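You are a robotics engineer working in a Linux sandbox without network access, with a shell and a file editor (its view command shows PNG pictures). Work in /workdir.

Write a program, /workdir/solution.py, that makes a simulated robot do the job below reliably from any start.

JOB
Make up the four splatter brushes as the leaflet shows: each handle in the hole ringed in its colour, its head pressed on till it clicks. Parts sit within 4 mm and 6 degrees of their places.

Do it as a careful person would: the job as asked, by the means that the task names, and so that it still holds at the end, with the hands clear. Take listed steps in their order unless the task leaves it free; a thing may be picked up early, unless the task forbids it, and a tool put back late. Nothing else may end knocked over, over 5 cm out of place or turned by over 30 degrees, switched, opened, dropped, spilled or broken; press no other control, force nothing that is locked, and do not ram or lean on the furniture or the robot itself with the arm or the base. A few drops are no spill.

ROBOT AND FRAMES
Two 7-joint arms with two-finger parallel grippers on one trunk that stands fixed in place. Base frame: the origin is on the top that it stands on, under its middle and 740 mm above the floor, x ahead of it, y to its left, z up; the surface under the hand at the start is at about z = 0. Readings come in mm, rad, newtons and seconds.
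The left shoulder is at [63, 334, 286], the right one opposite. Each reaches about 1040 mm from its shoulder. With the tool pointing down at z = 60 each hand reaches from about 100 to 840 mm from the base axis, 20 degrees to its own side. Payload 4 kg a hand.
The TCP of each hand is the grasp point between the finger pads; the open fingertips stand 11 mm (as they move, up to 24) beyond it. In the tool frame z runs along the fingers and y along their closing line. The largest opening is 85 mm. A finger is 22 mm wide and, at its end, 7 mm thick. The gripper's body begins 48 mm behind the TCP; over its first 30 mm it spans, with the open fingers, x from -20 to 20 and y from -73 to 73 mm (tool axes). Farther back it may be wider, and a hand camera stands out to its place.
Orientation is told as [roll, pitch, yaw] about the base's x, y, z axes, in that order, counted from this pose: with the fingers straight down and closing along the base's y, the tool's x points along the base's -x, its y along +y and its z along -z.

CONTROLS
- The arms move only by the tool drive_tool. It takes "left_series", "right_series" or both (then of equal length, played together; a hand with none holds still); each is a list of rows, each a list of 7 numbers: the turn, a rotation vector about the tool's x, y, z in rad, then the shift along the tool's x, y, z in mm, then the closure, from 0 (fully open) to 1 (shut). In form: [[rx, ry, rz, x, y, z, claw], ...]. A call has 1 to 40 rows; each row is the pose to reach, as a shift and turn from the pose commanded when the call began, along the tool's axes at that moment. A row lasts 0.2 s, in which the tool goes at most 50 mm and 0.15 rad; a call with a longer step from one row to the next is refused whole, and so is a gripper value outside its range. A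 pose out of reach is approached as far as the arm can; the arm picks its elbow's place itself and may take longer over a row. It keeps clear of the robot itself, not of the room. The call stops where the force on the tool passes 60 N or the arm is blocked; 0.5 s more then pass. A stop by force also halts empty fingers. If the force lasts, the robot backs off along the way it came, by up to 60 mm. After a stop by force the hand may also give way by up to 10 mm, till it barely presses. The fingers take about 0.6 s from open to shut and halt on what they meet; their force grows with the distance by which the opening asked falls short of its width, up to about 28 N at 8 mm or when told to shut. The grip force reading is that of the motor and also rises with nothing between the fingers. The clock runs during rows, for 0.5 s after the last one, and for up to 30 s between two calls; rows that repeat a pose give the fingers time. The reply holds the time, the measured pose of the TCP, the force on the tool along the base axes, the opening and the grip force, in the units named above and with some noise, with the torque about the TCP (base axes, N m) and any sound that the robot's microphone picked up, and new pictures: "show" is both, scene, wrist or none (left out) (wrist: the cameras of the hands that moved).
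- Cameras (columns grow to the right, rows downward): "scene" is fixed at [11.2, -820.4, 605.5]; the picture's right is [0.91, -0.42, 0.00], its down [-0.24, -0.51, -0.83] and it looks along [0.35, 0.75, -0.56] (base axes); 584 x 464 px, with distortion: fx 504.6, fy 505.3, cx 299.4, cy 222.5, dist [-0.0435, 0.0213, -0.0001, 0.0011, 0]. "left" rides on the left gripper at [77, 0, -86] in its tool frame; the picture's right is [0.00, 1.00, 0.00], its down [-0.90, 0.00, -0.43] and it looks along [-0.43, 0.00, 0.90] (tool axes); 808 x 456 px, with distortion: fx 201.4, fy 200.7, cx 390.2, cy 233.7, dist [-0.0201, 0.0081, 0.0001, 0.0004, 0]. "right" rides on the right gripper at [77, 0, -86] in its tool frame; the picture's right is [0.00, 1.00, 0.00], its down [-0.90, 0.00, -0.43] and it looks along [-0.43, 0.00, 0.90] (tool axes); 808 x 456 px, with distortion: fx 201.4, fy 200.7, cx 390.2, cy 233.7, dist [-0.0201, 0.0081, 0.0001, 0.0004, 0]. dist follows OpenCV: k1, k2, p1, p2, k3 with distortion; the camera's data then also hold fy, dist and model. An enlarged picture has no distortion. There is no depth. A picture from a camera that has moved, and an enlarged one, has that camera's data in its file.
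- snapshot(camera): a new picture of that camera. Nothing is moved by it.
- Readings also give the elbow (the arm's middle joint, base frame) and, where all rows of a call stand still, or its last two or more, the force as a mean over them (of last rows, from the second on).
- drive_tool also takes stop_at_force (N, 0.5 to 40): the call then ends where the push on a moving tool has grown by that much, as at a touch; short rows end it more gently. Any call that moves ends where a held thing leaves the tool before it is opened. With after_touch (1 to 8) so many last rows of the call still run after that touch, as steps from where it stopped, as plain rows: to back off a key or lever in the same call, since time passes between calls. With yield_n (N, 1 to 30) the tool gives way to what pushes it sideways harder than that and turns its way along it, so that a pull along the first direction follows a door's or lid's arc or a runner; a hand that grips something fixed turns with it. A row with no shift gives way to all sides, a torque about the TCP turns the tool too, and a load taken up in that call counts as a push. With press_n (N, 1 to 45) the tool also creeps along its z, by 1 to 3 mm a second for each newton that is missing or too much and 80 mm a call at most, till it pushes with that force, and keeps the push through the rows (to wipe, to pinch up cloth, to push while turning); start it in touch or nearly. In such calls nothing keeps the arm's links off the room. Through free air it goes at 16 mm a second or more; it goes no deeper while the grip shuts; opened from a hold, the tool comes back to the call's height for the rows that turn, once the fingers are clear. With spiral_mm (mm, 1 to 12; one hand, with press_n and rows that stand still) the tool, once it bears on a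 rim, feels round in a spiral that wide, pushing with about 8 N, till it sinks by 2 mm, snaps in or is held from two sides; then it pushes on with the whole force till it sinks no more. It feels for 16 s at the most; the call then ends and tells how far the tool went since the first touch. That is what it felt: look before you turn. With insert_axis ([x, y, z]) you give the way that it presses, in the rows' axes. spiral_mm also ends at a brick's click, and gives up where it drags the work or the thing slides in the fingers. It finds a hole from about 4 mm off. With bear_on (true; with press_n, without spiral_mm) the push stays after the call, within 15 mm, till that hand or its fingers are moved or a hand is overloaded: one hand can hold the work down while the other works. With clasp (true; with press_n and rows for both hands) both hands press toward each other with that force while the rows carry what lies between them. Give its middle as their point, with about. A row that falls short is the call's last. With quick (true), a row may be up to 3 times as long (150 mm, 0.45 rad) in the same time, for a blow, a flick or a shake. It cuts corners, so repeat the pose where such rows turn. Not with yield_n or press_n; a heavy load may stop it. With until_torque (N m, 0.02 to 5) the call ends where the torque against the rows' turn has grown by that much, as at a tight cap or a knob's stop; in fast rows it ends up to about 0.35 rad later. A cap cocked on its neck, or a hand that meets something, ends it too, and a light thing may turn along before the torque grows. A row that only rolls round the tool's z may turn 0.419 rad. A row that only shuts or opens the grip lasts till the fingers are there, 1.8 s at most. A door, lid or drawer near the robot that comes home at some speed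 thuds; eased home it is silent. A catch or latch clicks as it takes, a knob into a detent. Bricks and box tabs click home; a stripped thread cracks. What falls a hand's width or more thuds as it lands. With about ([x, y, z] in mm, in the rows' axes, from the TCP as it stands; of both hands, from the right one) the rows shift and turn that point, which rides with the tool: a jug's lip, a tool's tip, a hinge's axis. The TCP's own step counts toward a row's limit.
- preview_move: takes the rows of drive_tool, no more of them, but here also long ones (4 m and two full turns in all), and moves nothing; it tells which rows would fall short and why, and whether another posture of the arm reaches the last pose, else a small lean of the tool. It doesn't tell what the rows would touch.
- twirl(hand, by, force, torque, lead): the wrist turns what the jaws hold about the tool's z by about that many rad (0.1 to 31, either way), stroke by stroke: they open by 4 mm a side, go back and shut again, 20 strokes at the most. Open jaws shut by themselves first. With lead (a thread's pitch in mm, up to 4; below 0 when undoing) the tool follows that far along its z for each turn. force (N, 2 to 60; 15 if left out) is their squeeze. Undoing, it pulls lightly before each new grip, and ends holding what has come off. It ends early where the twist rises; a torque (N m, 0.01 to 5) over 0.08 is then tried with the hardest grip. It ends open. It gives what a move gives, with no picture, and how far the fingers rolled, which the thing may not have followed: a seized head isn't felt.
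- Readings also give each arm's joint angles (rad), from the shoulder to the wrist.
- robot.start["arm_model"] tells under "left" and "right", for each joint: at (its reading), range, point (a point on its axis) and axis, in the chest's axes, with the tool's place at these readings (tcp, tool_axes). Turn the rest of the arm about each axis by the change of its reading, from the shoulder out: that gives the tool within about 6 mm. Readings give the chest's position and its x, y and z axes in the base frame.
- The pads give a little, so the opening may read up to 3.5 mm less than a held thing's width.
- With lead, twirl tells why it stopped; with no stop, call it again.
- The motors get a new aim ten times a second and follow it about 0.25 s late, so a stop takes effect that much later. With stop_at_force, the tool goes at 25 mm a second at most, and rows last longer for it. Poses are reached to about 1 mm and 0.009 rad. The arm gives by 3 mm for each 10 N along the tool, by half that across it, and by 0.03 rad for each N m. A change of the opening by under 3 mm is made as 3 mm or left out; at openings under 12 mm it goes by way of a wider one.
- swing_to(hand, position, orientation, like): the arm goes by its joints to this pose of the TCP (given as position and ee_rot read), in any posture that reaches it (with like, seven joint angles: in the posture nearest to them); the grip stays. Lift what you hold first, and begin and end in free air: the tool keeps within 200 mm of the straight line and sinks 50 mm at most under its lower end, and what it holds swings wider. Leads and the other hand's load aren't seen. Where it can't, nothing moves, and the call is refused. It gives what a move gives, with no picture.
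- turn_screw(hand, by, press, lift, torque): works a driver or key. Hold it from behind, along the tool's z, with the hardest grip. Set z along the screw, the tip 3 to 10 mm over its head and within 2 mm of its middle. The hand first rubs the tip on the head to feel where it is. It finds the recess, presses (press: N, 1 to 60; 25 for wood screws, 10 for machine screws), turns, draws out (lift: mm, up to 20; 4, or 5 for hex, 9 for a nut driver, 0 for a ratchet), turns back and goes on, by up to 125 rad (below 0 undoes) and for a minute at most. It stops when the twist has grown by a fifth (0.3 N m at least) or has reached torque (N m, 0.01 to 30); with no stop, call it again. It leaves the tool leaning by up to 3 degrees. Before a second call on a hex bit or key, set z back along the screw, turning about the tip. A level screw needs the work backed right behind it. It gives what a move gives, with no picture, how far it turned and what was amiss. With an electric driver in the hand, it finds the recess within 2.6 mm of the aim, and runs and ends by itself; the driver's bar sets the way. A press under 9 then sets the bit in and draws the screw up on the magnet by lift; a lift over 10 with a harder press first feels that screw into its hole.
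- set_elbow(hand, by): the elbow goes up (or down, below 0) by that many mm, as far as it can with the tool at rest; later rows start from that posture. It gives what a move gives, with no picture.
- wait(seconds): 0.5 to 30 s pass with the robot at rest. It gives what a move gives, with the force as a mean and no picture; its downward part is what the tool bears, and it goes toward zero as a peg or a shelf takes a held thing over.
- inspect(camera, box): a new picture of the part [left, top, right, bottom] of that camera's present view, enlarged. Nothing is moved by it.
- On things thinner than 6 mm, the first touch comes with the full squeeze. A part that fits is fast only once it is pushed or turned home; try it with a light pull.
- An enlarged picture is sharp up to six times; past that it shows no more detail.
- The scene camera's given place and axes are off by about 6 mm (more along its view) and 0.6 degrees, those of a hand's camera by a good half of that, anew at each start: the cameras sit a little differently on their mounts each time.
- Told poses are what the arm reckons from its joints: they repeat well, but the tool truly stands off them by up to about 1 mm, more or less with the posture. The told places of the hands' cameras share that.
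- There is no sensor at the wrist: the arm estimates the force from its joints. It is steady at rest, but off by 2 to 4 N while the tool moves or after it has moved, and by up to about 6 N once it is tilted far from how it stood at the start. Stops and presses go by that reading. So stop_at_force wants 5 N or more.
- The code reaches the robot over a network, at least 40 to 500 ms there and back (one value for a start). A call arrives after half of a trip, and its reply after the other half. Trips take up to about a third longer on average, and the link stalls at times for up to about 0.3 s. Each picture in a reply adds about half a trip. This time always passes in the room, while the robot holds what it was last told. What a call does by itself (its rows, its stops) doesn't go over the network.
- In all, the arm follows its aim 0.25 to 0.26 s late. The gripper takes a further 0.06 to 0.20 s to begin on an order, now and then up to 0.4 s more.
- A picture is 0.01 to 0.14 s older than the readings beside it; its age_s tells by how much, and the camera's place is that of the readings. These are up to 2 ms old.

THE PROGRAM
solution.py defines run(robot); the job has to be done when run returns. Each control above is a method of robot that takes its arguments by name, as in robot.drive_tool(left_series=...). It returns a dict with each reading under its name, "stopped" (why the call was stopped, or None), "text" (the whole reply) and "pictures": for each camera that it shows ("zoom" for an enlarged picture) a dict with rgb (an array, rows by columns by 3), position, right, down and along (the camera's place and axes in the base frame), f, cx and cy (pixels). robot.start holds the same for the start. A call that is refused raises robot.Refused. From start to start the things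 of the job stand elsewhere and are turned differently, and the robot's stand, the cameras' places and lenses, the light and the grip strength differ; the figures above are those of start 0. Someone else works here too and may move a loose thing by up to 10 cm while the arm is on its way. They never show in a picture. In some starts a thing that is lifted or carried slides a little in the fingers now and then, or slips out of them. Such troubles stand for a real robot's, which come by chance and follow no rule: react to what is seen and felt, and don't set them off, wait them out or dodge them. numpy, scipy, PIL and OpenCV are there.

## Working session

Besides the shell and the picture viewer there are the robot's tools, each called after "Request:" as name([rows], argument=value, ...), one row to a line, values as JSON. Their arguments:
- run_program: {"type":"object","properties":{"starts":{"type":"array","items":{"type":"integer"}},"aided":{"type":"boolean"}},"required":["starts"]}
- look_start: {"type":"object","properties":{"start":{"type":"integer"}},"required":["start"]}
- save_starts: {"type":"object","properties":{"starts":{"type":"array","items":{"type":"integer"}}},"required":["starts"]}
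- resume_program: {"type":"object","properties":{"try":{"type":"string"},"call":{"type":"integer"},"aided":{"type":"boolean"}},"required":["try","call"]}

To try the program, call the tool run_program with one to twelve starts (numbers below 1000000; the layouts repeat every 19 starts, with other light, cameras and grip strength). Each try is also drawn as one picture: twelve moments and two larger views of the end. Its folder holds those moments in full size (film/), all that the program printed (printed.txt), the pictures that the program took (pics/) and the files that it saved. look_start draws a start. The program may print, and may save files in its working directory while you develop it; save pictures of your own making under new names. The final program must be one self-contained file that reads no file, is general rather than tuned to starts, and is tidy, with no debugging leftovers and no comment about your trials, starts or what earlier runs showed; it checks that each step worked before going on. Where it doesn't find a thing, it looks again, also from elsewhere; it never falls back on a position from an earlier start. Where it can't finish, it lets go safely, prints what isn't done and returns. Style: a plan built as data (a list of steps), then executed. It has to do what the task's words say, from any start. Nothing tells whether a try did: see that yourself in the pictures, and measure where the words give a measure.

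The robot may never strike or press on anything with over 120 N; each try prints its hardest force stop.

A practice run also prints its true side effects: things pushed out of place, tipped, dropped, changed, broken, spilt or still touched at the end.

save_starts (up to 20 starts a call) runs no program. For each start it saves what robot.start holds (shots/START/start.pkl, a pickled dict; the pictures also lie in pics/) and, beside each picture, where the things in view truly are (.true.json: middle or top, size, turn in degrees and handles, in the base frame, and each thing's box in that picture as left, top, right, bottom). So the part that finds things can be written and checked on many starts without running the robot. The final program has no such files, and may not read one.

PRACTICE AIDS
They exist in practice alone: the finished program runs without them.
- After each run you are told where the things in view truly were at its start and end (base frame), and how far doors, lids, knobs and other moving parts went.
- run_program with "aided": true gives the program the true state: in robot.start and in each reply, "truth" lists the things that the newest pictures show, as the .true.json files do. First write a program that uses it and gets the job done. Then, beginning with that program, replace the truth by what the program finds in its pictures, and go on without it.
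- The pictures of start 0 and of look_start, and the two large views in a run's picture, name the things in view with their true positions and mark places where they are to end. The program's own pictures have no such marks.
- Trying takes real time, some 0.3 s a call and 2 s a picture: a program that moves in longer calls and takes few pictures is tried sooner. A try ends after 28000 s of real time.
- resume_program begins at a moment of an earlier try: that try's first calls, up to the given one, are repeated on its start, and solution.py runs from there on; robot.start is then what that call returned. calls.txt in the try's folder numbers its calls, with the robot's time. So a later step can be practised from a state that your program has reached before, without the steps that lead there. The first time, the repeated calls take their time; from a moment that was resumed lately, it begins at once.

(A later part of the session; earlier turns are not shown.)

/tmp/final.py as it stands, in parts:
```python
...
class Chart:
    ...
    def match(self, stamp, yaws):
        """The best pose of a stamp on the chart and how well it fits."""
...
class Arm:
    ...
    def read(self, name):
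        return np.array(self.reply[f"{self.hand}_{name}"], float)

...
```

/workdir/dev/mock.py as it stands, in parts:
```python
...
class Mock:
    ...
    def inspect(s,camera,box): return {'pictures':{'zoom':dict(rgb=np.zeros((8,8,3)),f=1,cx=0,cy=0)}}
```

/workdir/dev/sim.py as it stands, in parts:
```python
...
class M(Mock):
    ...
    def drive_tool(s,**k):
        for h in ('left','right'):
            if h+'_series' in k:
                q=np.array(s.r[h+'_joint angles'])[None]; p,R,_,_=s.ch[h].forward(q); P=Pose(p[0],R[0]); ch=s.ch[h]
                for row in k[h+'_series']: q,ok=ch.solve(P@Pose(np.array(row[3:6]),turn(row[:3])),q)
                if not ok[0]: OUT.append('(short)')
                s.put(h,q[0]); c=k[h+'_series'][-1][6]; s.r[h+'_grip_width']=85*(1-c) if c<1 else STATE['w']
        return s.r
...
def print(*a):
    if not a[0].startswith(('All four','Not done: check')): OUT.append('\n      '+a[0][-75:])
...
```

View /workdir/view/m.png

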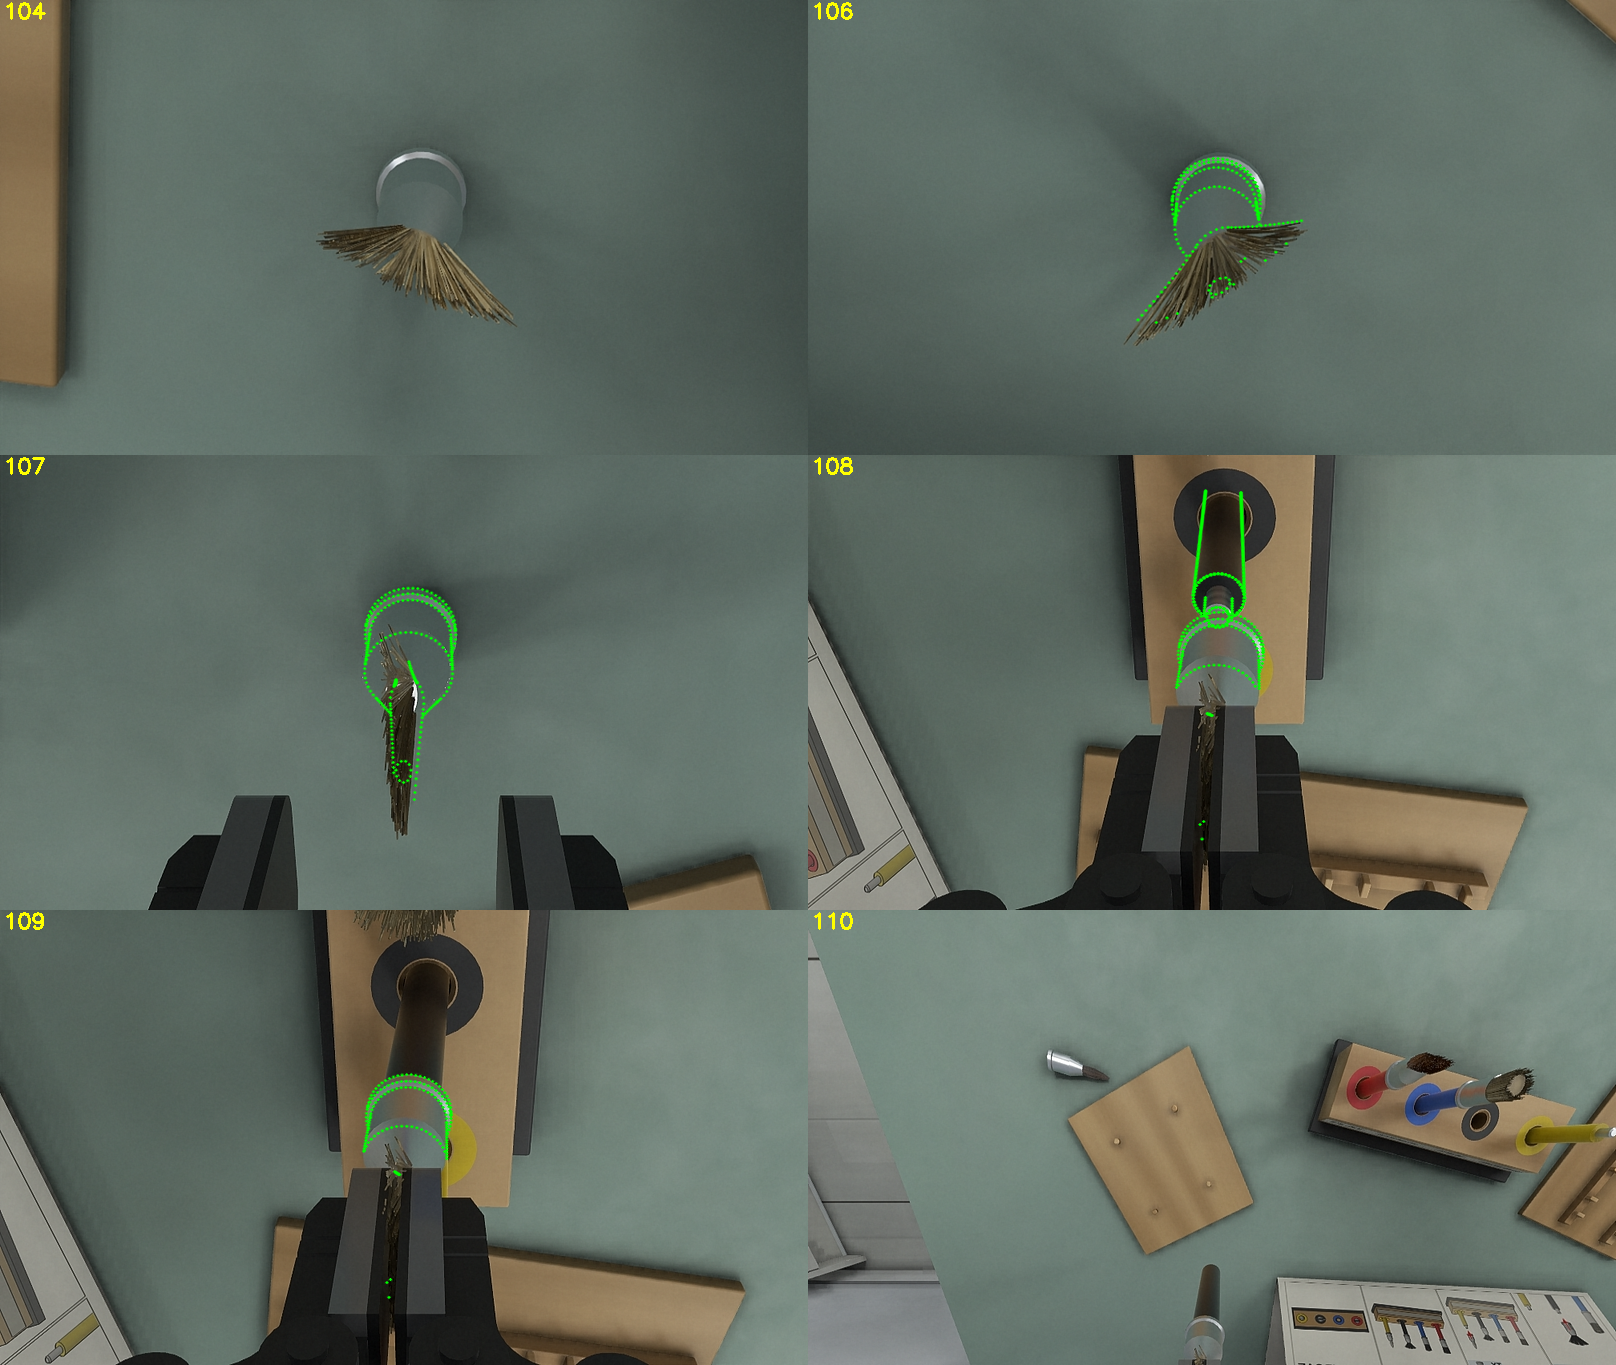

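```bash
cd /workdir && cat > dev/audit.py <<'P'
import sys,re,glob,numpy as np,collections
np.set_printoptions(precision=2,suppress=True,linewidth=200)
rows=collections.defaultdict(list)
files=[f for a in sys.argv[1:] for f in sorted(glob.glob(f'/workdir/runs/{a}*/log.txt'))]
for f in files:
    for l in open(f):
        m=re.match(r'\[(\d+) p(\d+) (\d+)s\] (\w+) (\w+) (\[[^\]]*\]|\S+) at \[([^\]]*)\] tilt ([\d.]+) yaw (\S+) err \[([^\]]*)\] true tilt (\d+) yaw (\S+)',l)
        if m: rows[m[4]].append(dict(run=f.split('/')[-2],n=int(m[1]),pic=int(m[2]),name=m[5],v=np.array(m[6].strip('[]').split(),float),at=np.array(m[7].split(),float),tilt=float(m[8]),yaw=float(m[9]),err=np.array(m[10].split(),float),tt=int(m[11]),tyaw=float(m[12]),line=l.strip()))
def show(tag,cond):
    for r in rows[tag]:
        if cond(r): print(r['run'],r['line'][:175])
def pct(x): return np.percentile(x,[0,2,10,50,90,98,100],axis=0).T
HEADS=('flat','stencil','fan','round')
P
cat > /tmp/a.py <<'P'
exec(open('/workdir/dev/audit.py').read())
for h in HEADS:
    M=[r for r in rows['mount'] if r['name']==h]
    print(h,len(M),'touch est',pct([r['v'][0] for r in M]),'true',pct([r['v'][0]-r['err'][2] for r in M]),'tilt',pct([r['tt'] for r in M]))
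    P=[r for r in rows['press'] if r['name']==h]
    print('   press clicked',sum(r['v'][0] for r in P),len(P),'steps',pct([r['v'][1] for r in P]),'force',pct([r['v'][-1] for r in P]))
    U=[r for r in rows['upright'] if r['name']==h and r['at'][2]>100]
    print('   final: fit',pct([r['v'][0] for r in U]),'tilt',pct([r['tilt'] for r in U]),'zerr',pct([r['err'][2] for r in U]),'true tilt',pct([r['tt'] for r in U]))
    U=[r for r in rows['upright'] if r['name']==h and r['at'][2]<100 and r['tt']<10]
    print('   mat: fit',pct([r['v'][0] for r in U]),'tilt',pct([r['tilt'] for r in U]),'zerr',pct([r['err'][2] for r in U]),'true tilt',pct([r['tt'] for r in U]))
U=[r for r in rows['upright'] if r['name'] not in HEADS]
print('handles: fit',pct([r['v'][0] for r in U]),'tilt',pct([r['tilt'] for r in U]),'zerr',pct([r['err'][2] for r in U]),'true tilt',pct([r['tt'] for r in U]))
show('mount',lambda r:r['v'][0]>9 or abs(r['err'][2])>2)
show('press',lambda r:not r['v'][0])
P
python /tmp/a.py 036 037 038 044 046 052
```

```text
flat 29 touch est [4.59 4.63 4.69 5.42 8.04 8.47 8.49] true [4.39 4.39 4.48 5.22 7.56 8.47 8.49] tilt [0.   0.   0.   0.   1.   1.44 2.  ]
   press clicked 29.0 30 steps [3.  3.  3.9 4.  5.  6.  6. ] force [ 5.7   6.11  6.89  9.15 11.6  20.76 33.4 ]
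   final: fit [0.23 0.24 0.25 0.29 0.34 0.35 0.36] tilt [0.1  0.1  0.2  0.7  1.3  1.68 2.1 ] zerr [-1.7  -1.09 -0.9  -0.4   0.8   1.98  2.6 ] true tilt [0. 0. 0. 0. 1. 1. 1.]
   mat: fit [0.21 0.22 0.24 0.28 0.31 0.32 0.33] tilt [0.1  0.1  0.2  0.4  0.9  2.22 3.6 ] zerr [-0.9  -0.84 -0.7  -0.5   1.3   1.78  2.2 ] true tilt [0. 0. 0. 0. 0. 0. 0.]
stencil 28 touch est [3.85 3.86 4.08 4.92 7.32 9.1  9.58] true [3.98 4.04 4.28 5.15 7.38 7.98 8.29] tilt [0. 0. 0. 0. 1. 2. 2.]
   press clicked 28.0 28 steps [3.   3.54 4.   4.   5.   5.46 6.  ] force [ 6.5   6.55  7.5   9.05 11.49 12.49 12.6 ]
   final: fit [0.08 0.08 0.19 0.27 0.31 0.34 0.35] tilt [0.1  0.1  0.2  0.6  1.4  5.79 7.6 ] zerr [ -1.8   -1.52  -0.92  -0.3   28.04 135.42 136.7 ] true tilt [ 0.   0.   0.   0.  19.4 89.  89. ]
   mat: fit [0.2  0.2  0.24 0.29 0.33 0.37 0.38] tilt [0.   0.   0.1  0.2  0.5  1.04 1.1 ] zerr [-1.   -1.   -0.79 -0.4   0.76  1.35  1.6 ] true tilt [0. 0. 0. 0. 0. 0. 0.]
fan 26 touch est [ 4.19  4.34  4.61  5.91  8.52 11.2  11.36] true [ 4.46  4.59  4.9   5.56  8.61  9.6  10.14] tilt [0. 0. 0. 1. 2. 4. 6.]
   press clicked 28.0 29 steps [0.  0.  2.4 4.  5.  6.  6. ] force [-0.9  -0.79  5.48  9.9  13.02 14.81 16.1 ]
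   final: fit [0.22 0.23 0.25 0.3  0.33 0.35 0.38] tilt [0.   0.1  0.2  0.5  0.88 1.49 1.6 ] zerr [-1.2  -1.1  -0.88 -0.5   0.68  1.3   1.5 ] true tilt [0. 0. 0. 0. 1. 1. 1.]
   mat: fit [0.21 0.22 0.24 0.27 0.34 0.35 0.35] tilt [0.   0.   0.1  0.4  1.22 3.1  4.4 ] zerr [-1.3  -1.25 -1.   -0.4   0.96  1.34  1.5 ] true tilt [0. 0. 0. 0. 0. 0. 0.]
round 25 touch est [3.59 3.72 4.02 5.53 7.97 8.24 8.33] true [3.65 3.65 4.04 4.85 6.85 7.43 7.7 ] tilt [0. 0. 0. 0. 1. 1. 1.]
   press clicked 25.0 26 steps [3.  3.  3.5 4.5 5.  7.5 9. ] force [ 6.3   6.45  7.    9.8  12.35 25.25 37.7 ]
   final: fit [0.21 0.22 0.23 0.3  0.36 0.4  0.4 ] tilt [0.2  0.2  0.2  0.65 1.3  1.65 1.8 ] zerr [-2.1  -1.6  -0.75 -0.6   0.65  1.95  2.6 ] true tilt [0.  0.  0.  0.5 1.  1.5 2. ]
   mat: fit [0.08 0.08 0.22 0.28 0.35 0.36 0.36] tilt [0.   0.   0.1  0.3  0.68 7.73 8.5 ] zerr [-1.1  -1.   -0.86 -0.4   1.62  4.57  5.1 ] true tilt [0. 0. 0. 0. 0. 0. 0.]
handles: fit [0.23 0.24 0.26 0.29 0.31 0.32 0.34] tilt [0.1  0.1  0.1  0.5  0.7  0.85 1.1 ] zerr [-1.8  -1.45 -0.9  -0.4   0.2   0.55  0.6 ] true tilt [0. 0. 0. 0. 0. 0. 0.]
052_start300 [423 p102 1279s] mount fan [11.04 -1.   -1.3   3.7 ] at [265.7  26.4 152.9] tilt 0.2 yaw -145.8 err [-0.3  1.4  0.9] true tilt 1 yaw -146.0
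052_start304 [434 p108 1211s] mount fan [11.36 -0.2  -2.8  -1.4 ] at [366.1 -66.3 154.5] tilt 0.2 yaw 77.3 err [-0.9 -0.3  3.5] true tilt 6 yaw -102.0
052_start306 [565 p185 1840s] mount stencil [ 9.58  1.9  -0.6   0.6 ] at [325.6  26.9 151.6] tilt 0.6 yaw 161.9 err [ 3.6 -1.1  5.6] true tilt 2 yaw -108.0
052_start307 [350 p89 1040s] mount stencil [ 4.04  0.7  -1.   -0.1 ] at [326.2 106.  144.8] tilt 0.4 yaw -144.1 err [-0.8 -1.  -2.2] true tilt 1 yaw -79.0
037_start70 [562 p138 1512s] press flat [ 0.   6.   4.7 -0.1  1.3 33.4] at [ 223.6 -191.2  141.8] tilt 0.6 yaw -151.0 err [-0.4 -0.2 -0.2] true tilt 3 yaw -151.0
052_start300 [533 p123 1563s] press round [ 0.   9.   9.9  1.8 -2.6 37.7] at [219.1  -1.8 141.9] tilt 1.1 yaw -145.9 err [ 0.1  1.2 -2.1] true tilt 3 yaw -56.0
052_start304 [439 p108 1218s] press fan [ 0.   5.   3.1  0.6 -4.9 16.1] at [367.8 -64.5 151.6] tilt 0.7 yaw 77.2 err [-0.2  0.5  3.6] true tilt 6 yaw -102.0
```

```bash
cd /workdir && sed -n '/^\[5[12][0-9]/,/^\[54[0-9]/p' runs/052_start300/log.txt | cut -c1-200; echo; sed -n '/^\[41[0-9]/,/^\[44[0-9]/p' runs/052_start300/log.txt | cut -c1-200; echo; sed -n '/^\[55[0-9]/,/^\[58[0-9]/p' runs/052_start306/log.txt | cut -c1-200; echo; sed -n '/^\[55[0-9]/,/^\[58[0-9]/p' runs/037_start70/log.txt | cut -c1-200
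```

```text
[517 p122 1528s] upright round 0.23 at [214.9  -7.1 147.6] tilt 0.7 yaw -145.9 err [-2.1  0.9  2.6] true tilt 0 yaw -59.0
[521 p123 1542s] pregrasp round [ 0.37 -1.    0.    0.   -1.76  1.13 -0.14] at [217.   -7.  147.5] tilt 0.7 yaw -145.9 err [-0.   1.   2.5] true tilt 0 yaw -59.0
[523 p123 1547s] shut round [ 9.9 -0.1  0.9  0.4] at [217.   -7.  147.5] tilt 0.7 yaw -145.9 err [-0.   1.   2.5] true tilt 1 yaw -59.0
   slide 525 [ 0.66  0.04 -2.39] left [ 0.36 -0.16 -2.19] [-0.18  0.06  0.  ] [ 1.3 -1.   5.3]
   slide 526 [ 0.36 -0.16 -4.59] left [-0.34 -0.96 -4.59] [-0.24  0.15 -0.11] [ 0.2 -1.8 10. ]
   slide 527 [-0.34 -0.96 -6.99] left [-0.34 -2.06 -6.49] [-0.5   0.33 -0.  ] [ 2.2 -0.5 15.2]
   slide 528 [-0.34 -2.06 -8.89] left [-0.24 -2.56 -6.69] [-0.5   0.33 -0.  ] [ 1.5 -1.2 15.2]
   slide 529 [-0.24 -2.56 -9.09] left [-0.04 -2.86 -8.39] [-0.43  0.44 -0.  ] [ 1.6 -0.7 17.9]
   slide 530 [ -0.04  -2.86 -10.79] left [  0.06  -3.76 -10.39] [-0.4  0.6  0. ] [ 1.7 -0.9 22.2]
   slide 531 [  0.06  -3.76 -12.79] left [ -0.24  -4.06 -11.69] [-0.37  0.76  0.  ] [ 2.7 -1.7 26. ]
   slide 532 [ -0.24  -4.06 -14.09] left [ -0.34  -3.96 -13.99] [-0.5   0.95  0.  ] [ 1.9 -1.7 29.7]
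   slide 533 [ -0.34  -3.96 -16.39] left [ -1.14  -5.16 -15.99] [-0.5   0.95  0.  ] [ 1.8 -2.6 37.7]
[533 p123 1563s] press round [ 0.   9.   9.9  1.8 -2.6 37.7] at [219.1  -1.8 141.9] tilt 1.1 yaw -145.9 err [ 0.1  1.2 -2.1] true tilt 3 yaw -56.0
[544 p126 1592s] upright round 0.21 at [216.7  -7.1 142.9] tilt 1.0 yaw -146.0 err [-0.3  1.9 -2.1] true tilt 0 yaw -56.0

[412 p100 1249s] upright fan 0.27 at [ 286.7 -113.9   28.8] tilt 0.4 yaw -22.9 err [-0.3  1.1  0.8] true tilt 0 yaw -47.0
[415 p101 1256s] pregrasp fan [ 0.28 -1.    0.    0.   -0.49  0.71 -0.  ] at [ 286.5 -113.1   28.8] tilt 0.4 yaw -23.0 err [-0.5  1.9  0.8] true tilt 0 yaw -47.0
[417 p101 1261s] shut fan [ 3.7  0.6 -1.6  0.7] at [ 286.5 -113.1   28.8] tilt 0.4 yaw -23.0 err [-0.5  0.9  0.8] true tilt 2 yaw -23.0
[421 p102 1275s] gauge fan [ 0.48  0.14 -0.33 -0.64  0.2 ] at [266.3  25.7 175.4] tilt 0.3 yaw -145.9 err [0.3 1.7 0.4] true tilt 1 yaw -146.0
[421 p102 1275s] spigot black [ 0.32 -0.53  0.5   0.03] at [265.9  25.9  72.6] tilt 0.4 yaw 124.1 err [-0.1  0.9 -1.4] true tilt 0 yaw 27.0
[423 p102 1279s] mount fan [11.04 -1.   -1.3   3.7 ] at [265.7  26.4 152.9] tilt 0.2 yaw -145.8 err [-0.3  1.4  0.9] true tilt 1 yaw -146.0
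   slide 424 [-0.17 -0.8  -2.4 ] left [-0.27 -0.4  -2.1 ] [-0.14 -0.21 -0.07] [-0.4 -1.   5.9]
   slide 425 [-0.27 -0.4  -4.5 ] left [-0.77 -0.7  -2.1 ] [-0.05 -0.15 -0.01] [0.7 1.  4.1]
   slide 426 [-0.77 -0.7  -4.5 ] left [-0.27 -0.6  -3.3 ] [-0.05 -0.15 -0.01] [-1.3 -0.3  7.3]
   slide 427 [-0.27 -0.6  -5.7 ] left [-0.87 -1.8  -5.2 ] [-0.11 -0.05 -0.01] [-0.8  1.  11.2]
   slide 428 [-0.87 -1.8  -7.6 ] left [-0.87 -2.4  -6.4 ] [-0.18  0.04 -0.01] [ 0.4  1.2 15.1]
   slide 429 [-0.87 -2.4  -8.8 ] left [-0.27 -0.8  -5.2 ] [-0.21 -0.12 -0.13] [ 0.  -0.4 13.5]
[429 p102 1289s] press fan [ 1.   6.   3.7  0.  -0.4 13.5] at [265.9  26.5 143.7] tilt 0.2 yaw -145.8 err [-0.1  0.5  0.7] true tilt 1 yaw -146.0
[440 p105 1318s] upright fan 0.24 at [264.6  26.1 144.5] tilt 0.2 yaw -10.8 err [-1.4  1.1  1.5] true tilt 0 yaw -146.0

[552 p182 1813s] pregrasp stencil [ 0.42 -1.    0.    0.   -0.32 -0.55 -0.01] at [ 446.8 -314.3   26.4] tilt 0.0 yaw 45.0 err [-0.2 -1.3  0.4] true tilt 0 yaw 136.0
[554 p182 1818s] shut stencil [18.5  2.4 -1.4  0.5] at [ 446.8 -314.3   26.4] tilt 0.0 yaw 45.0 err [-0.2 -1.3  0.4] true tilt 1 yaw 136.0
[559 p183 1830s] gauge stencil [ 0.25  0.47  0.4  16.51 -5.15] at [326.9  27.1 157.4] tilt 5.2 yaw 161.6 err [ 3.9 -0.9  6.4] true tilt 0 yaw -109.0
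[559 p183 1830s] spigot blue [ 0.19 -0.46  0.11  0.02] at [324.6  27.7  74.5] tilt 0.7 yaw 115.4 err [ 0.6 -0.3  0.5] true tilt 1 yaw 20.0
[561 p184 1833s] gauge stencil [0.37 1.68 0.04 0.84 3.24] at [325.   27.7 173.6] tilt 3.4 yaw 161.8 err [ 3.  -1.3  6.6] true tilt 5 yaw -108.0
[561 p184 1833s] spigot blue [ 0.3   0.98 -0.69  0.02] at [325.5  26.9  74.5] tilt 0.6 yaw 115.4 err [ 0.5 -1.1  0.5] true tilt 0 yaw 20.0
[563 p185 1835s] gauge stencil [ 0.39 -0.07  0.1   0.28  0.21] at [325.1  27.  173.2] tilt 0.5 yaw 161.9 err [ 3.1 -1.   5.2] true tilt 2 yaw -108.0
[563 p185 1835s] spigot blue [ 0.32  0.25 -0.25  0.04] at [325.7  26.6  74.6] tilt 0.6 yaw 115.4 err [ 0.7 -1.4  0.6] true tilt 0 yaw 20.0
[565 p185 1840s] mount stencil [ 9.58  1.9  -0.6   0.6 ] at [325.6  26.9 151.6] tilt 0.6 yaw 161.9 err [ 3.6 -1.1  5.6] true tilt 2 yaw -108.0
   slide 566 [ 0.06  0.14 -2.4 ] left [-0.24  0.34 -2.4 ] [ 0.26  0.13 -0.24] [ 2.2 -0.1  3.9]
   slide 567 [-0.24  0.34 -4.8 ] left [-0.44 -0.36 -4.6 ] [ 0.07  0.31 -0.25] [ 0.8 -0.7  6.6]
   slide 568 [-0.44 -0.36 -7.  ] left [-1.14 -1.16 -5.8 ] [ 0.02  0.33 -0.25] [ 0.5 -0.7  9.5]
   slide 569 [-1.14 -1.16 -8.2 ] left [-0.54 -1.06 -4.3 ] [ 0.15  0.17 -0.24] [ 1.2 -1.7  9.4]
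[569 p185 1846s] press stencil [ 1.   4.  17.1  1.2 -1.7  9.4] at [326.1  28.  146.2] tilt 0.2 yaw 161.9 err [ 3.1 -1.   5.2] true tilt 2 yaw -108.0
[580 p188 1874s] upright stencil 0.27 at [325.1  27.8 140.9] tilt 0.6 yaw 161.9 err [ 0.1 -0.2 -0.1] true tilt 1 yaw -109.0

[553 p138 1498s] pregrasp flat [ 0.43 -1.    0.    0.   -0.05 -0.22  0.04] at [ 219.7 -195.2  145.6] tilt 1.0 yaw -145.9 err [-1.3 -0.2  2.6] true tilt 1 yaw -151.0
[555 p138 1503s] shut flat [ 4.7 -0.9  1.8  1.1] at [ 219.7 -195.2  145.6] tilt 1.0 yaw -145.9 err [-1.3 -0.2  1.6] true tilt 0 yaw -145.0
   slide 556 [0.37 0.69 0.  ] left [-1.43  0.09  0.  ] [ 0.08  0.09 -0.24] [-0.4  1.5  0. ]
   slide 557 [-1.43  0.09 -2.4 ] left [-1.33 -0.41 -2.1 ] [ 0.03  0.19 -0.35] [-0.3  1.8  5.8]
   slide 558 [-1.33 -0.41 -4.5 ] left [-1.93 -1.61 -4.  ] [ 0.03  0.06 -0.24] [-1.1  1.5 11.9]
   slide 559 [-1.93 -1.61 -6.4 ] left [-2.13 -2.11 -6.2 ] [-0.03  0.29 -0.24] [-0.9  1.3 18.5]
   slide 560 [-2.13 -2.11 -8.6 ] left [-2.53 -2.31 -7.1 ] [-0.08  0.39 -0.35] [-0.2  1.8 21.5]
   slide 561 [-2.53 -2.31 -9.5 ] left [-2.53 -3.61 -8.6 ] [-0.01  0.49 -0.24] [-0.4  1.5 27.6]
   slide 562 [ -2.53  -3.61 -11.  ] left [ -3.03  -4.11 -10.6 ] [-0.17  0.54 -0.24] [-0.1  1.3 33.4]
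[562 p138 1512s] press flat [ 0.   6.   4.7 -0.1  1.3 33.4] at [ 223.6 -191.2  141.8] tilt 0.6 yaw -151.0 err [-0.4 -0.2 -0.2] true tilt 3 yaw -151.0
   slide 565 [-0.59 -0.43 44.99] left [-1.29  0.17 -0.11] [-0.06  0.1   0.  ] [0.5 0.6 0.8]
[574 p141 1536s] upright flat 0.27 at [ 219.8 -195.   144.8] tilt 0.2 yaw 31.2 err [-1.2 -0.   1.8] true tilt 0 yaw -152.0
[582 p144 1555s] upright stencil 0.27 at [ 272.3 -165.7  142.4] tilt 0.6 yaw 163.6 err [-1.7  0.3  1.4] true tilt 0 yaw 10.0
```

```bash
cd /workdir && grep -E "spigot|mount|press" runs/052_start307/log.txt | cut -c1-170; cat > /tmp/probe.py <<'P'
import numpy as np
def run(robot):
    hand = "right"
    def go(rows, **k):
        r = robot.drive_tool(**{hand + "_series": [[0, 0, 0, *map(float, x), 1.0] for x in rows]}, **k)
        print(np.round(r[hand + "_position"], 1), r[hand + "_ft_force"], r[hand + "_grip_width"], (r["stopped"] or "")[:150], [l[:200] for l in r["text"].split("\n") if "heard" in l or "spiral" in l or "felt" in l])
        return r
    def truth():
        for t in robot.inspect(camera=hand, box=[250, 60, 550, 300])["truth"]:
            if NAME in t["name"] or COL in t["name"]: print("    ", t["name"], t["centre"], t["tilt"])
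    go([OFF + (0,)]); truth()
    go([(0, 0, 1.5 * k) for k in range(1, 23)], stop_at_force=7); truth()
    if MODE == "press":
        for _ in range(8):
            r = go([(0, 0, 0.8 * k) for k in range(1, 4)])
            if "heard" in r["text"] or r[hand + "_ft_force"][2] > 32: break
    else:
        r = go([(0, 0, 0)] * 3, press_n=25, spiral_mm=6); print(r["text"][:900])
    truth()
P
(echo 'NAME, COL, OFF, MODE = "fan", "black", (4.0, 0), "press"'; cat /tmp/probe.py) > solution.py
```

```text
[270 p76 817s] spigot red [ 0.31 -0.19 -0.76  0.03] at [375.4 141.1  73.4] tilt 0.5 yaw -55.1 err [-0.6 -0.9 -0.6] true tilt 0 yaw -150.0
[272 p76 822s] mount flat [ 5.9 -0.4 -1.4  0.3] at [375.1 142.7 148.7] tilt 0.1 yaw -144.1 err [ 0.1 -0.3  0.7] true tilt 0 yaw -144.0
[277 p76 829s] press flat [ 1.   5.   4.9 -0.8 -1.7  8.7] at [375.7 143.1 143.2] tilt 0.2 yaw -144.0 err [ 0.7 -0.9  0.2] true tilt 0 yaw -144.0
[347 p89 1035s] spigot blue [ 0.27  0.46 -0.72  0.03] at [326.5 106.   73.4] tilt 0.1 yaw 126.0 err [ 0.5 -1.  -0.6] true tilt 0 yaw 27.0
[350 p89 1040s] mount stencil [ 4.04  0.7  -1.   -0.1 ] at [326.2 106.  144.8] tilt 0.4 yaw -144.1 err [-0.8 -1.  -2.2] true tilt 1 yaw -79.0
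[355 p89 1048s] press stencil [ 1.   5.  17.1  1.  -2.2  9. ] at [326.4 107.  138.8] tilt 0.0 yaw -144.1 err [-0.6 -2.  -2.2] true tilt 0 yaw -79.0
[417 p102 1221s] spigot black [ 0.31  0.27 -0.6   0.02] at [278.6  70.7  73.1] tilt 0.7 yaw 148.5 err [ 0.6 -1.3 -0.9] true tilt 0 yaw 49.0
[419 p102 1225s] mount fan [ 6.7  1.9 -2.2 -1.2] at [278.5  70.9 149.1] tilt 0.4 yaw -143.8 err [ 1.5 -0.1  1.1] true tilt 1 yaw -144.0
[423 p102 1231s] press fan [ 1.   4.   3.5  0.3 -0.4  8.2] at [278.6  71.5 143.9] tilt 0.4 yaw -143.9 err [ 0.6 -0.5  0.9] true tilt 1 yaw -144.0
[475 p115 1376s] spigot yellow [ 0.31 -0.06 -1.23  0.02] at [229.1  35.6  73.7] tilt 0.2 yaw 148.2 err [ 0.1 -1.4 -0.3] true tilt 0 yaw 50.0
[477 p115 1381s] mount round [ 8.33  1.3  -1.3  -1.2 ] at [229.6  35.9 153.2] tilt 0.2 yaw -144.0 err [ 0.6 -0.1  1.2] true tilt 1 yaw 104.0
[482 p115 1388s] press round [ 1.   5.  10.1  1.9 -1.4  7.8] at [229.2  36.  145.2] tilt 0.2 yaw -144.0 err [ 0.2 -1.   1.2] true tilt 1 yaw 104.0
```

```bash
cd /workdir && ls && ls src dev && wc -l src/* && cat src/a_head.py
```

```text
dev
old
pics
runs
shots
solution.py
src
src_v1
start0
view
dev:
audit.py
base.py
build.sh
cal.pkl
cal0.pk
cal1.pk
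cal1.py
cal1t.py
cal2.py
cal2t.py
calT.pkl
collect.py
common.py
dbg.py
exp.py
faults.py
faults2.py
final.sh
fit0.pkl
fit1.pkl
gaug.py
heads0.pk
heads1.pk
kin.py
load.py
m1.py
mock.py
mont.py
moved.py
ov.py
ov2.py
q.py
res.py
sim.py
simall.sh
simr.py
sub.py
t1.py
t10.py
t11.py
t12.py
t13.py
t14.py
t15.py
t16.py
t17.py
t18.py
t19.py
t2.py
t20.py
t21.py
t22.py
t23.py
t24.py
t25.py
t26.py
t27.py
t28.py
t29.py
t3.py
t30.py
t31.py
t32.py
t33.py
t34.py
t35.py
t36.py
t37.py
t38.py
t39.py
t4.py
t40.py
t41.py
t42.py
t43.py
t44.py
t5.py
t6.py
t7.py
t8.py
t9.py
takes.py
trace.py
worlds.pk
x1.py
x2.py
x3.py

src:
a_head.py
b_shapes.py
c_fit.py
d_survey.py
e_arm.py
f_cell.py
g_holds.py
h_look.py
i_work.py
j_plan.py
  145 src/a_head.py
  131 src/b_shapes.py
  189 src/c_fit.py
  165 src/d_survey.py
  269 src/e_arm.py
  140 src/f_cell.py
   76 src/g_holds.py
  221 src/h_look.py
  340 src/i_work.py
  135 src/j_plan.py
 1811 total
"""Make up the four splatter brushes.

Each handle goes butt first into the hole ringed in its colour; then the flat,
stencil, fan and round heads are pressed onto them in the leaflet's order.
Lengths are in mm, angles in rad, places in the base frame unless said otherwise.
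"""
import contextlib
import copy
import itertools
import re
from collections import Counter
from dataclasses import dataclass, replace

import cv2
import numpy as np
from scipy import ndimage
from scipy.optimize import least_squares
from scipy.sparse.csgraph import dijkstra
from scipy.spatial.transform import Rotation

UP = np.array([0.0, 0.0, 1.0])
TOOL_DOWN = np.diag([-1.0, 1.0, -1.0])


class Trouble(Exception):
    """A step did not go as planned."""


class OutOfReach(Trouble):
    """The arm has no posture for what it was to do."""


class DeadEnd(Trouble):
    """A part cannot be found or gripped, though every way was tried."""


# ---------------------------------------------------------------- geometry

def unit(v):
    v = np.asarray(v, float)
    return v / np.maximum(np.linalg.norm(v, axis=-1, keepdims=True), 1e-9)


def turn(vector):
    return Rotation.from_rotvec(vector).as_matrix()


def turn_between(a, b):
    """Rotation vector, in the base frame, that takes the axes a to the axes b."""
    return Rotation.from_matrix(b @ np.swapaxes(a, -1, -2)).as_rotvec()


def axes_from(z, x):
    z = unit(z)
    x = unit(x - z * np.dot(x, z))
    return np.column_stack([x, np.cross(z, x), z])


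def heading(angle):
    return np.array([np.cos(angle), np.sin(angle), 0.0])


def cross(a, b):
    return a[..., [1, 2, 0]] * b[..., [2, 0, 1]] - a[..., [2, 0, 1]] * b[..., [1, 2, 0]]


def angle_between(a, b):
    return float(np.arccos(np.clip(np.dot(unit(a), unit(b)), -1, 1)))


@dataclass(frozen=True)
class Pose:
    p: np.ndarray
    R: np.ndarray

    def __matmul__(self, other):
        return Pose(self.p + self.R @ other.p, self.R @ other.R)

    def inverse(self):
        return Pose(-self.R.T @ self.p, self.R.T)

    def out(self, points):
        return np.asarray(points, float) @ self.R.T + self.p

    def into(self, points):
        return (np.asarray(points, float) - self.p) @ self.R

    def shifted(self, by):
        return Pose(self.p + by, self.R)

    def along(self, length):
        return self.p + length * self.axis

    @property
    def axis(self):
        return self.R[:, 2]


def level(x, y, z, yaw):
    return Pose(np.array([x, y, z], float), turn(yaw * UP))


def is_upright(pose):
    return pose.axis[2] > 0.9


def yaw_of(pose):
    return float(np.arctan2(pose.R[1, 0], pose.R[0, 0]))


@dataclass(frozen=True)
class Block:
    """An obstacle: a box about a pose, padded all round."""
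    pose: Pose
    half: tuple
    padding: float = 0.0

    def at(self, frame):
        return replace(self, pose=frame @ self.pose)

    def distance(self, points):
        beyond = np.abs(self.pose.into(points)) - self.half
        outside = np.sqrt((np.maximum(beyond, 0) ** 2).sum(-1))
        return outside + np.minimum(beyond.max(-1), 0) - self.padding

    def hides(self, eye, points):
        eye, half = self.pose.into(eye), np.add(self.half, self.padding)
        shares = (np.array([[-half], [half]]) - eye) / (self.pose.into(points) - eye + 1e-9)
        enter, leave = shares.min(0).max(-1), shares.max(0).min(-1)
        return (enter < np.minimum(leave, 1)) & (leave > 0)


def box(middle, half, padding=0.0):
    return Block(level(*middle, 0), half, padding)


def rod(a, b, radius):
    a, b = np.asarray(a, float), np.asarray(b, float)
    return Block(Pose((a + b) / 2, axes_from(b - a, np.array([0.53, 0.67, 0.51]))),
                 (0, 0, np.linalg.norm(b - a) / 2), radius)


def clearance(blocks, centres, radii=0.0):
    """Least distance between the blocks and each row of balls."""
    return np.min([(block.distance(centres) - radii).min(-1) for block in blocks], axis=0)
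```

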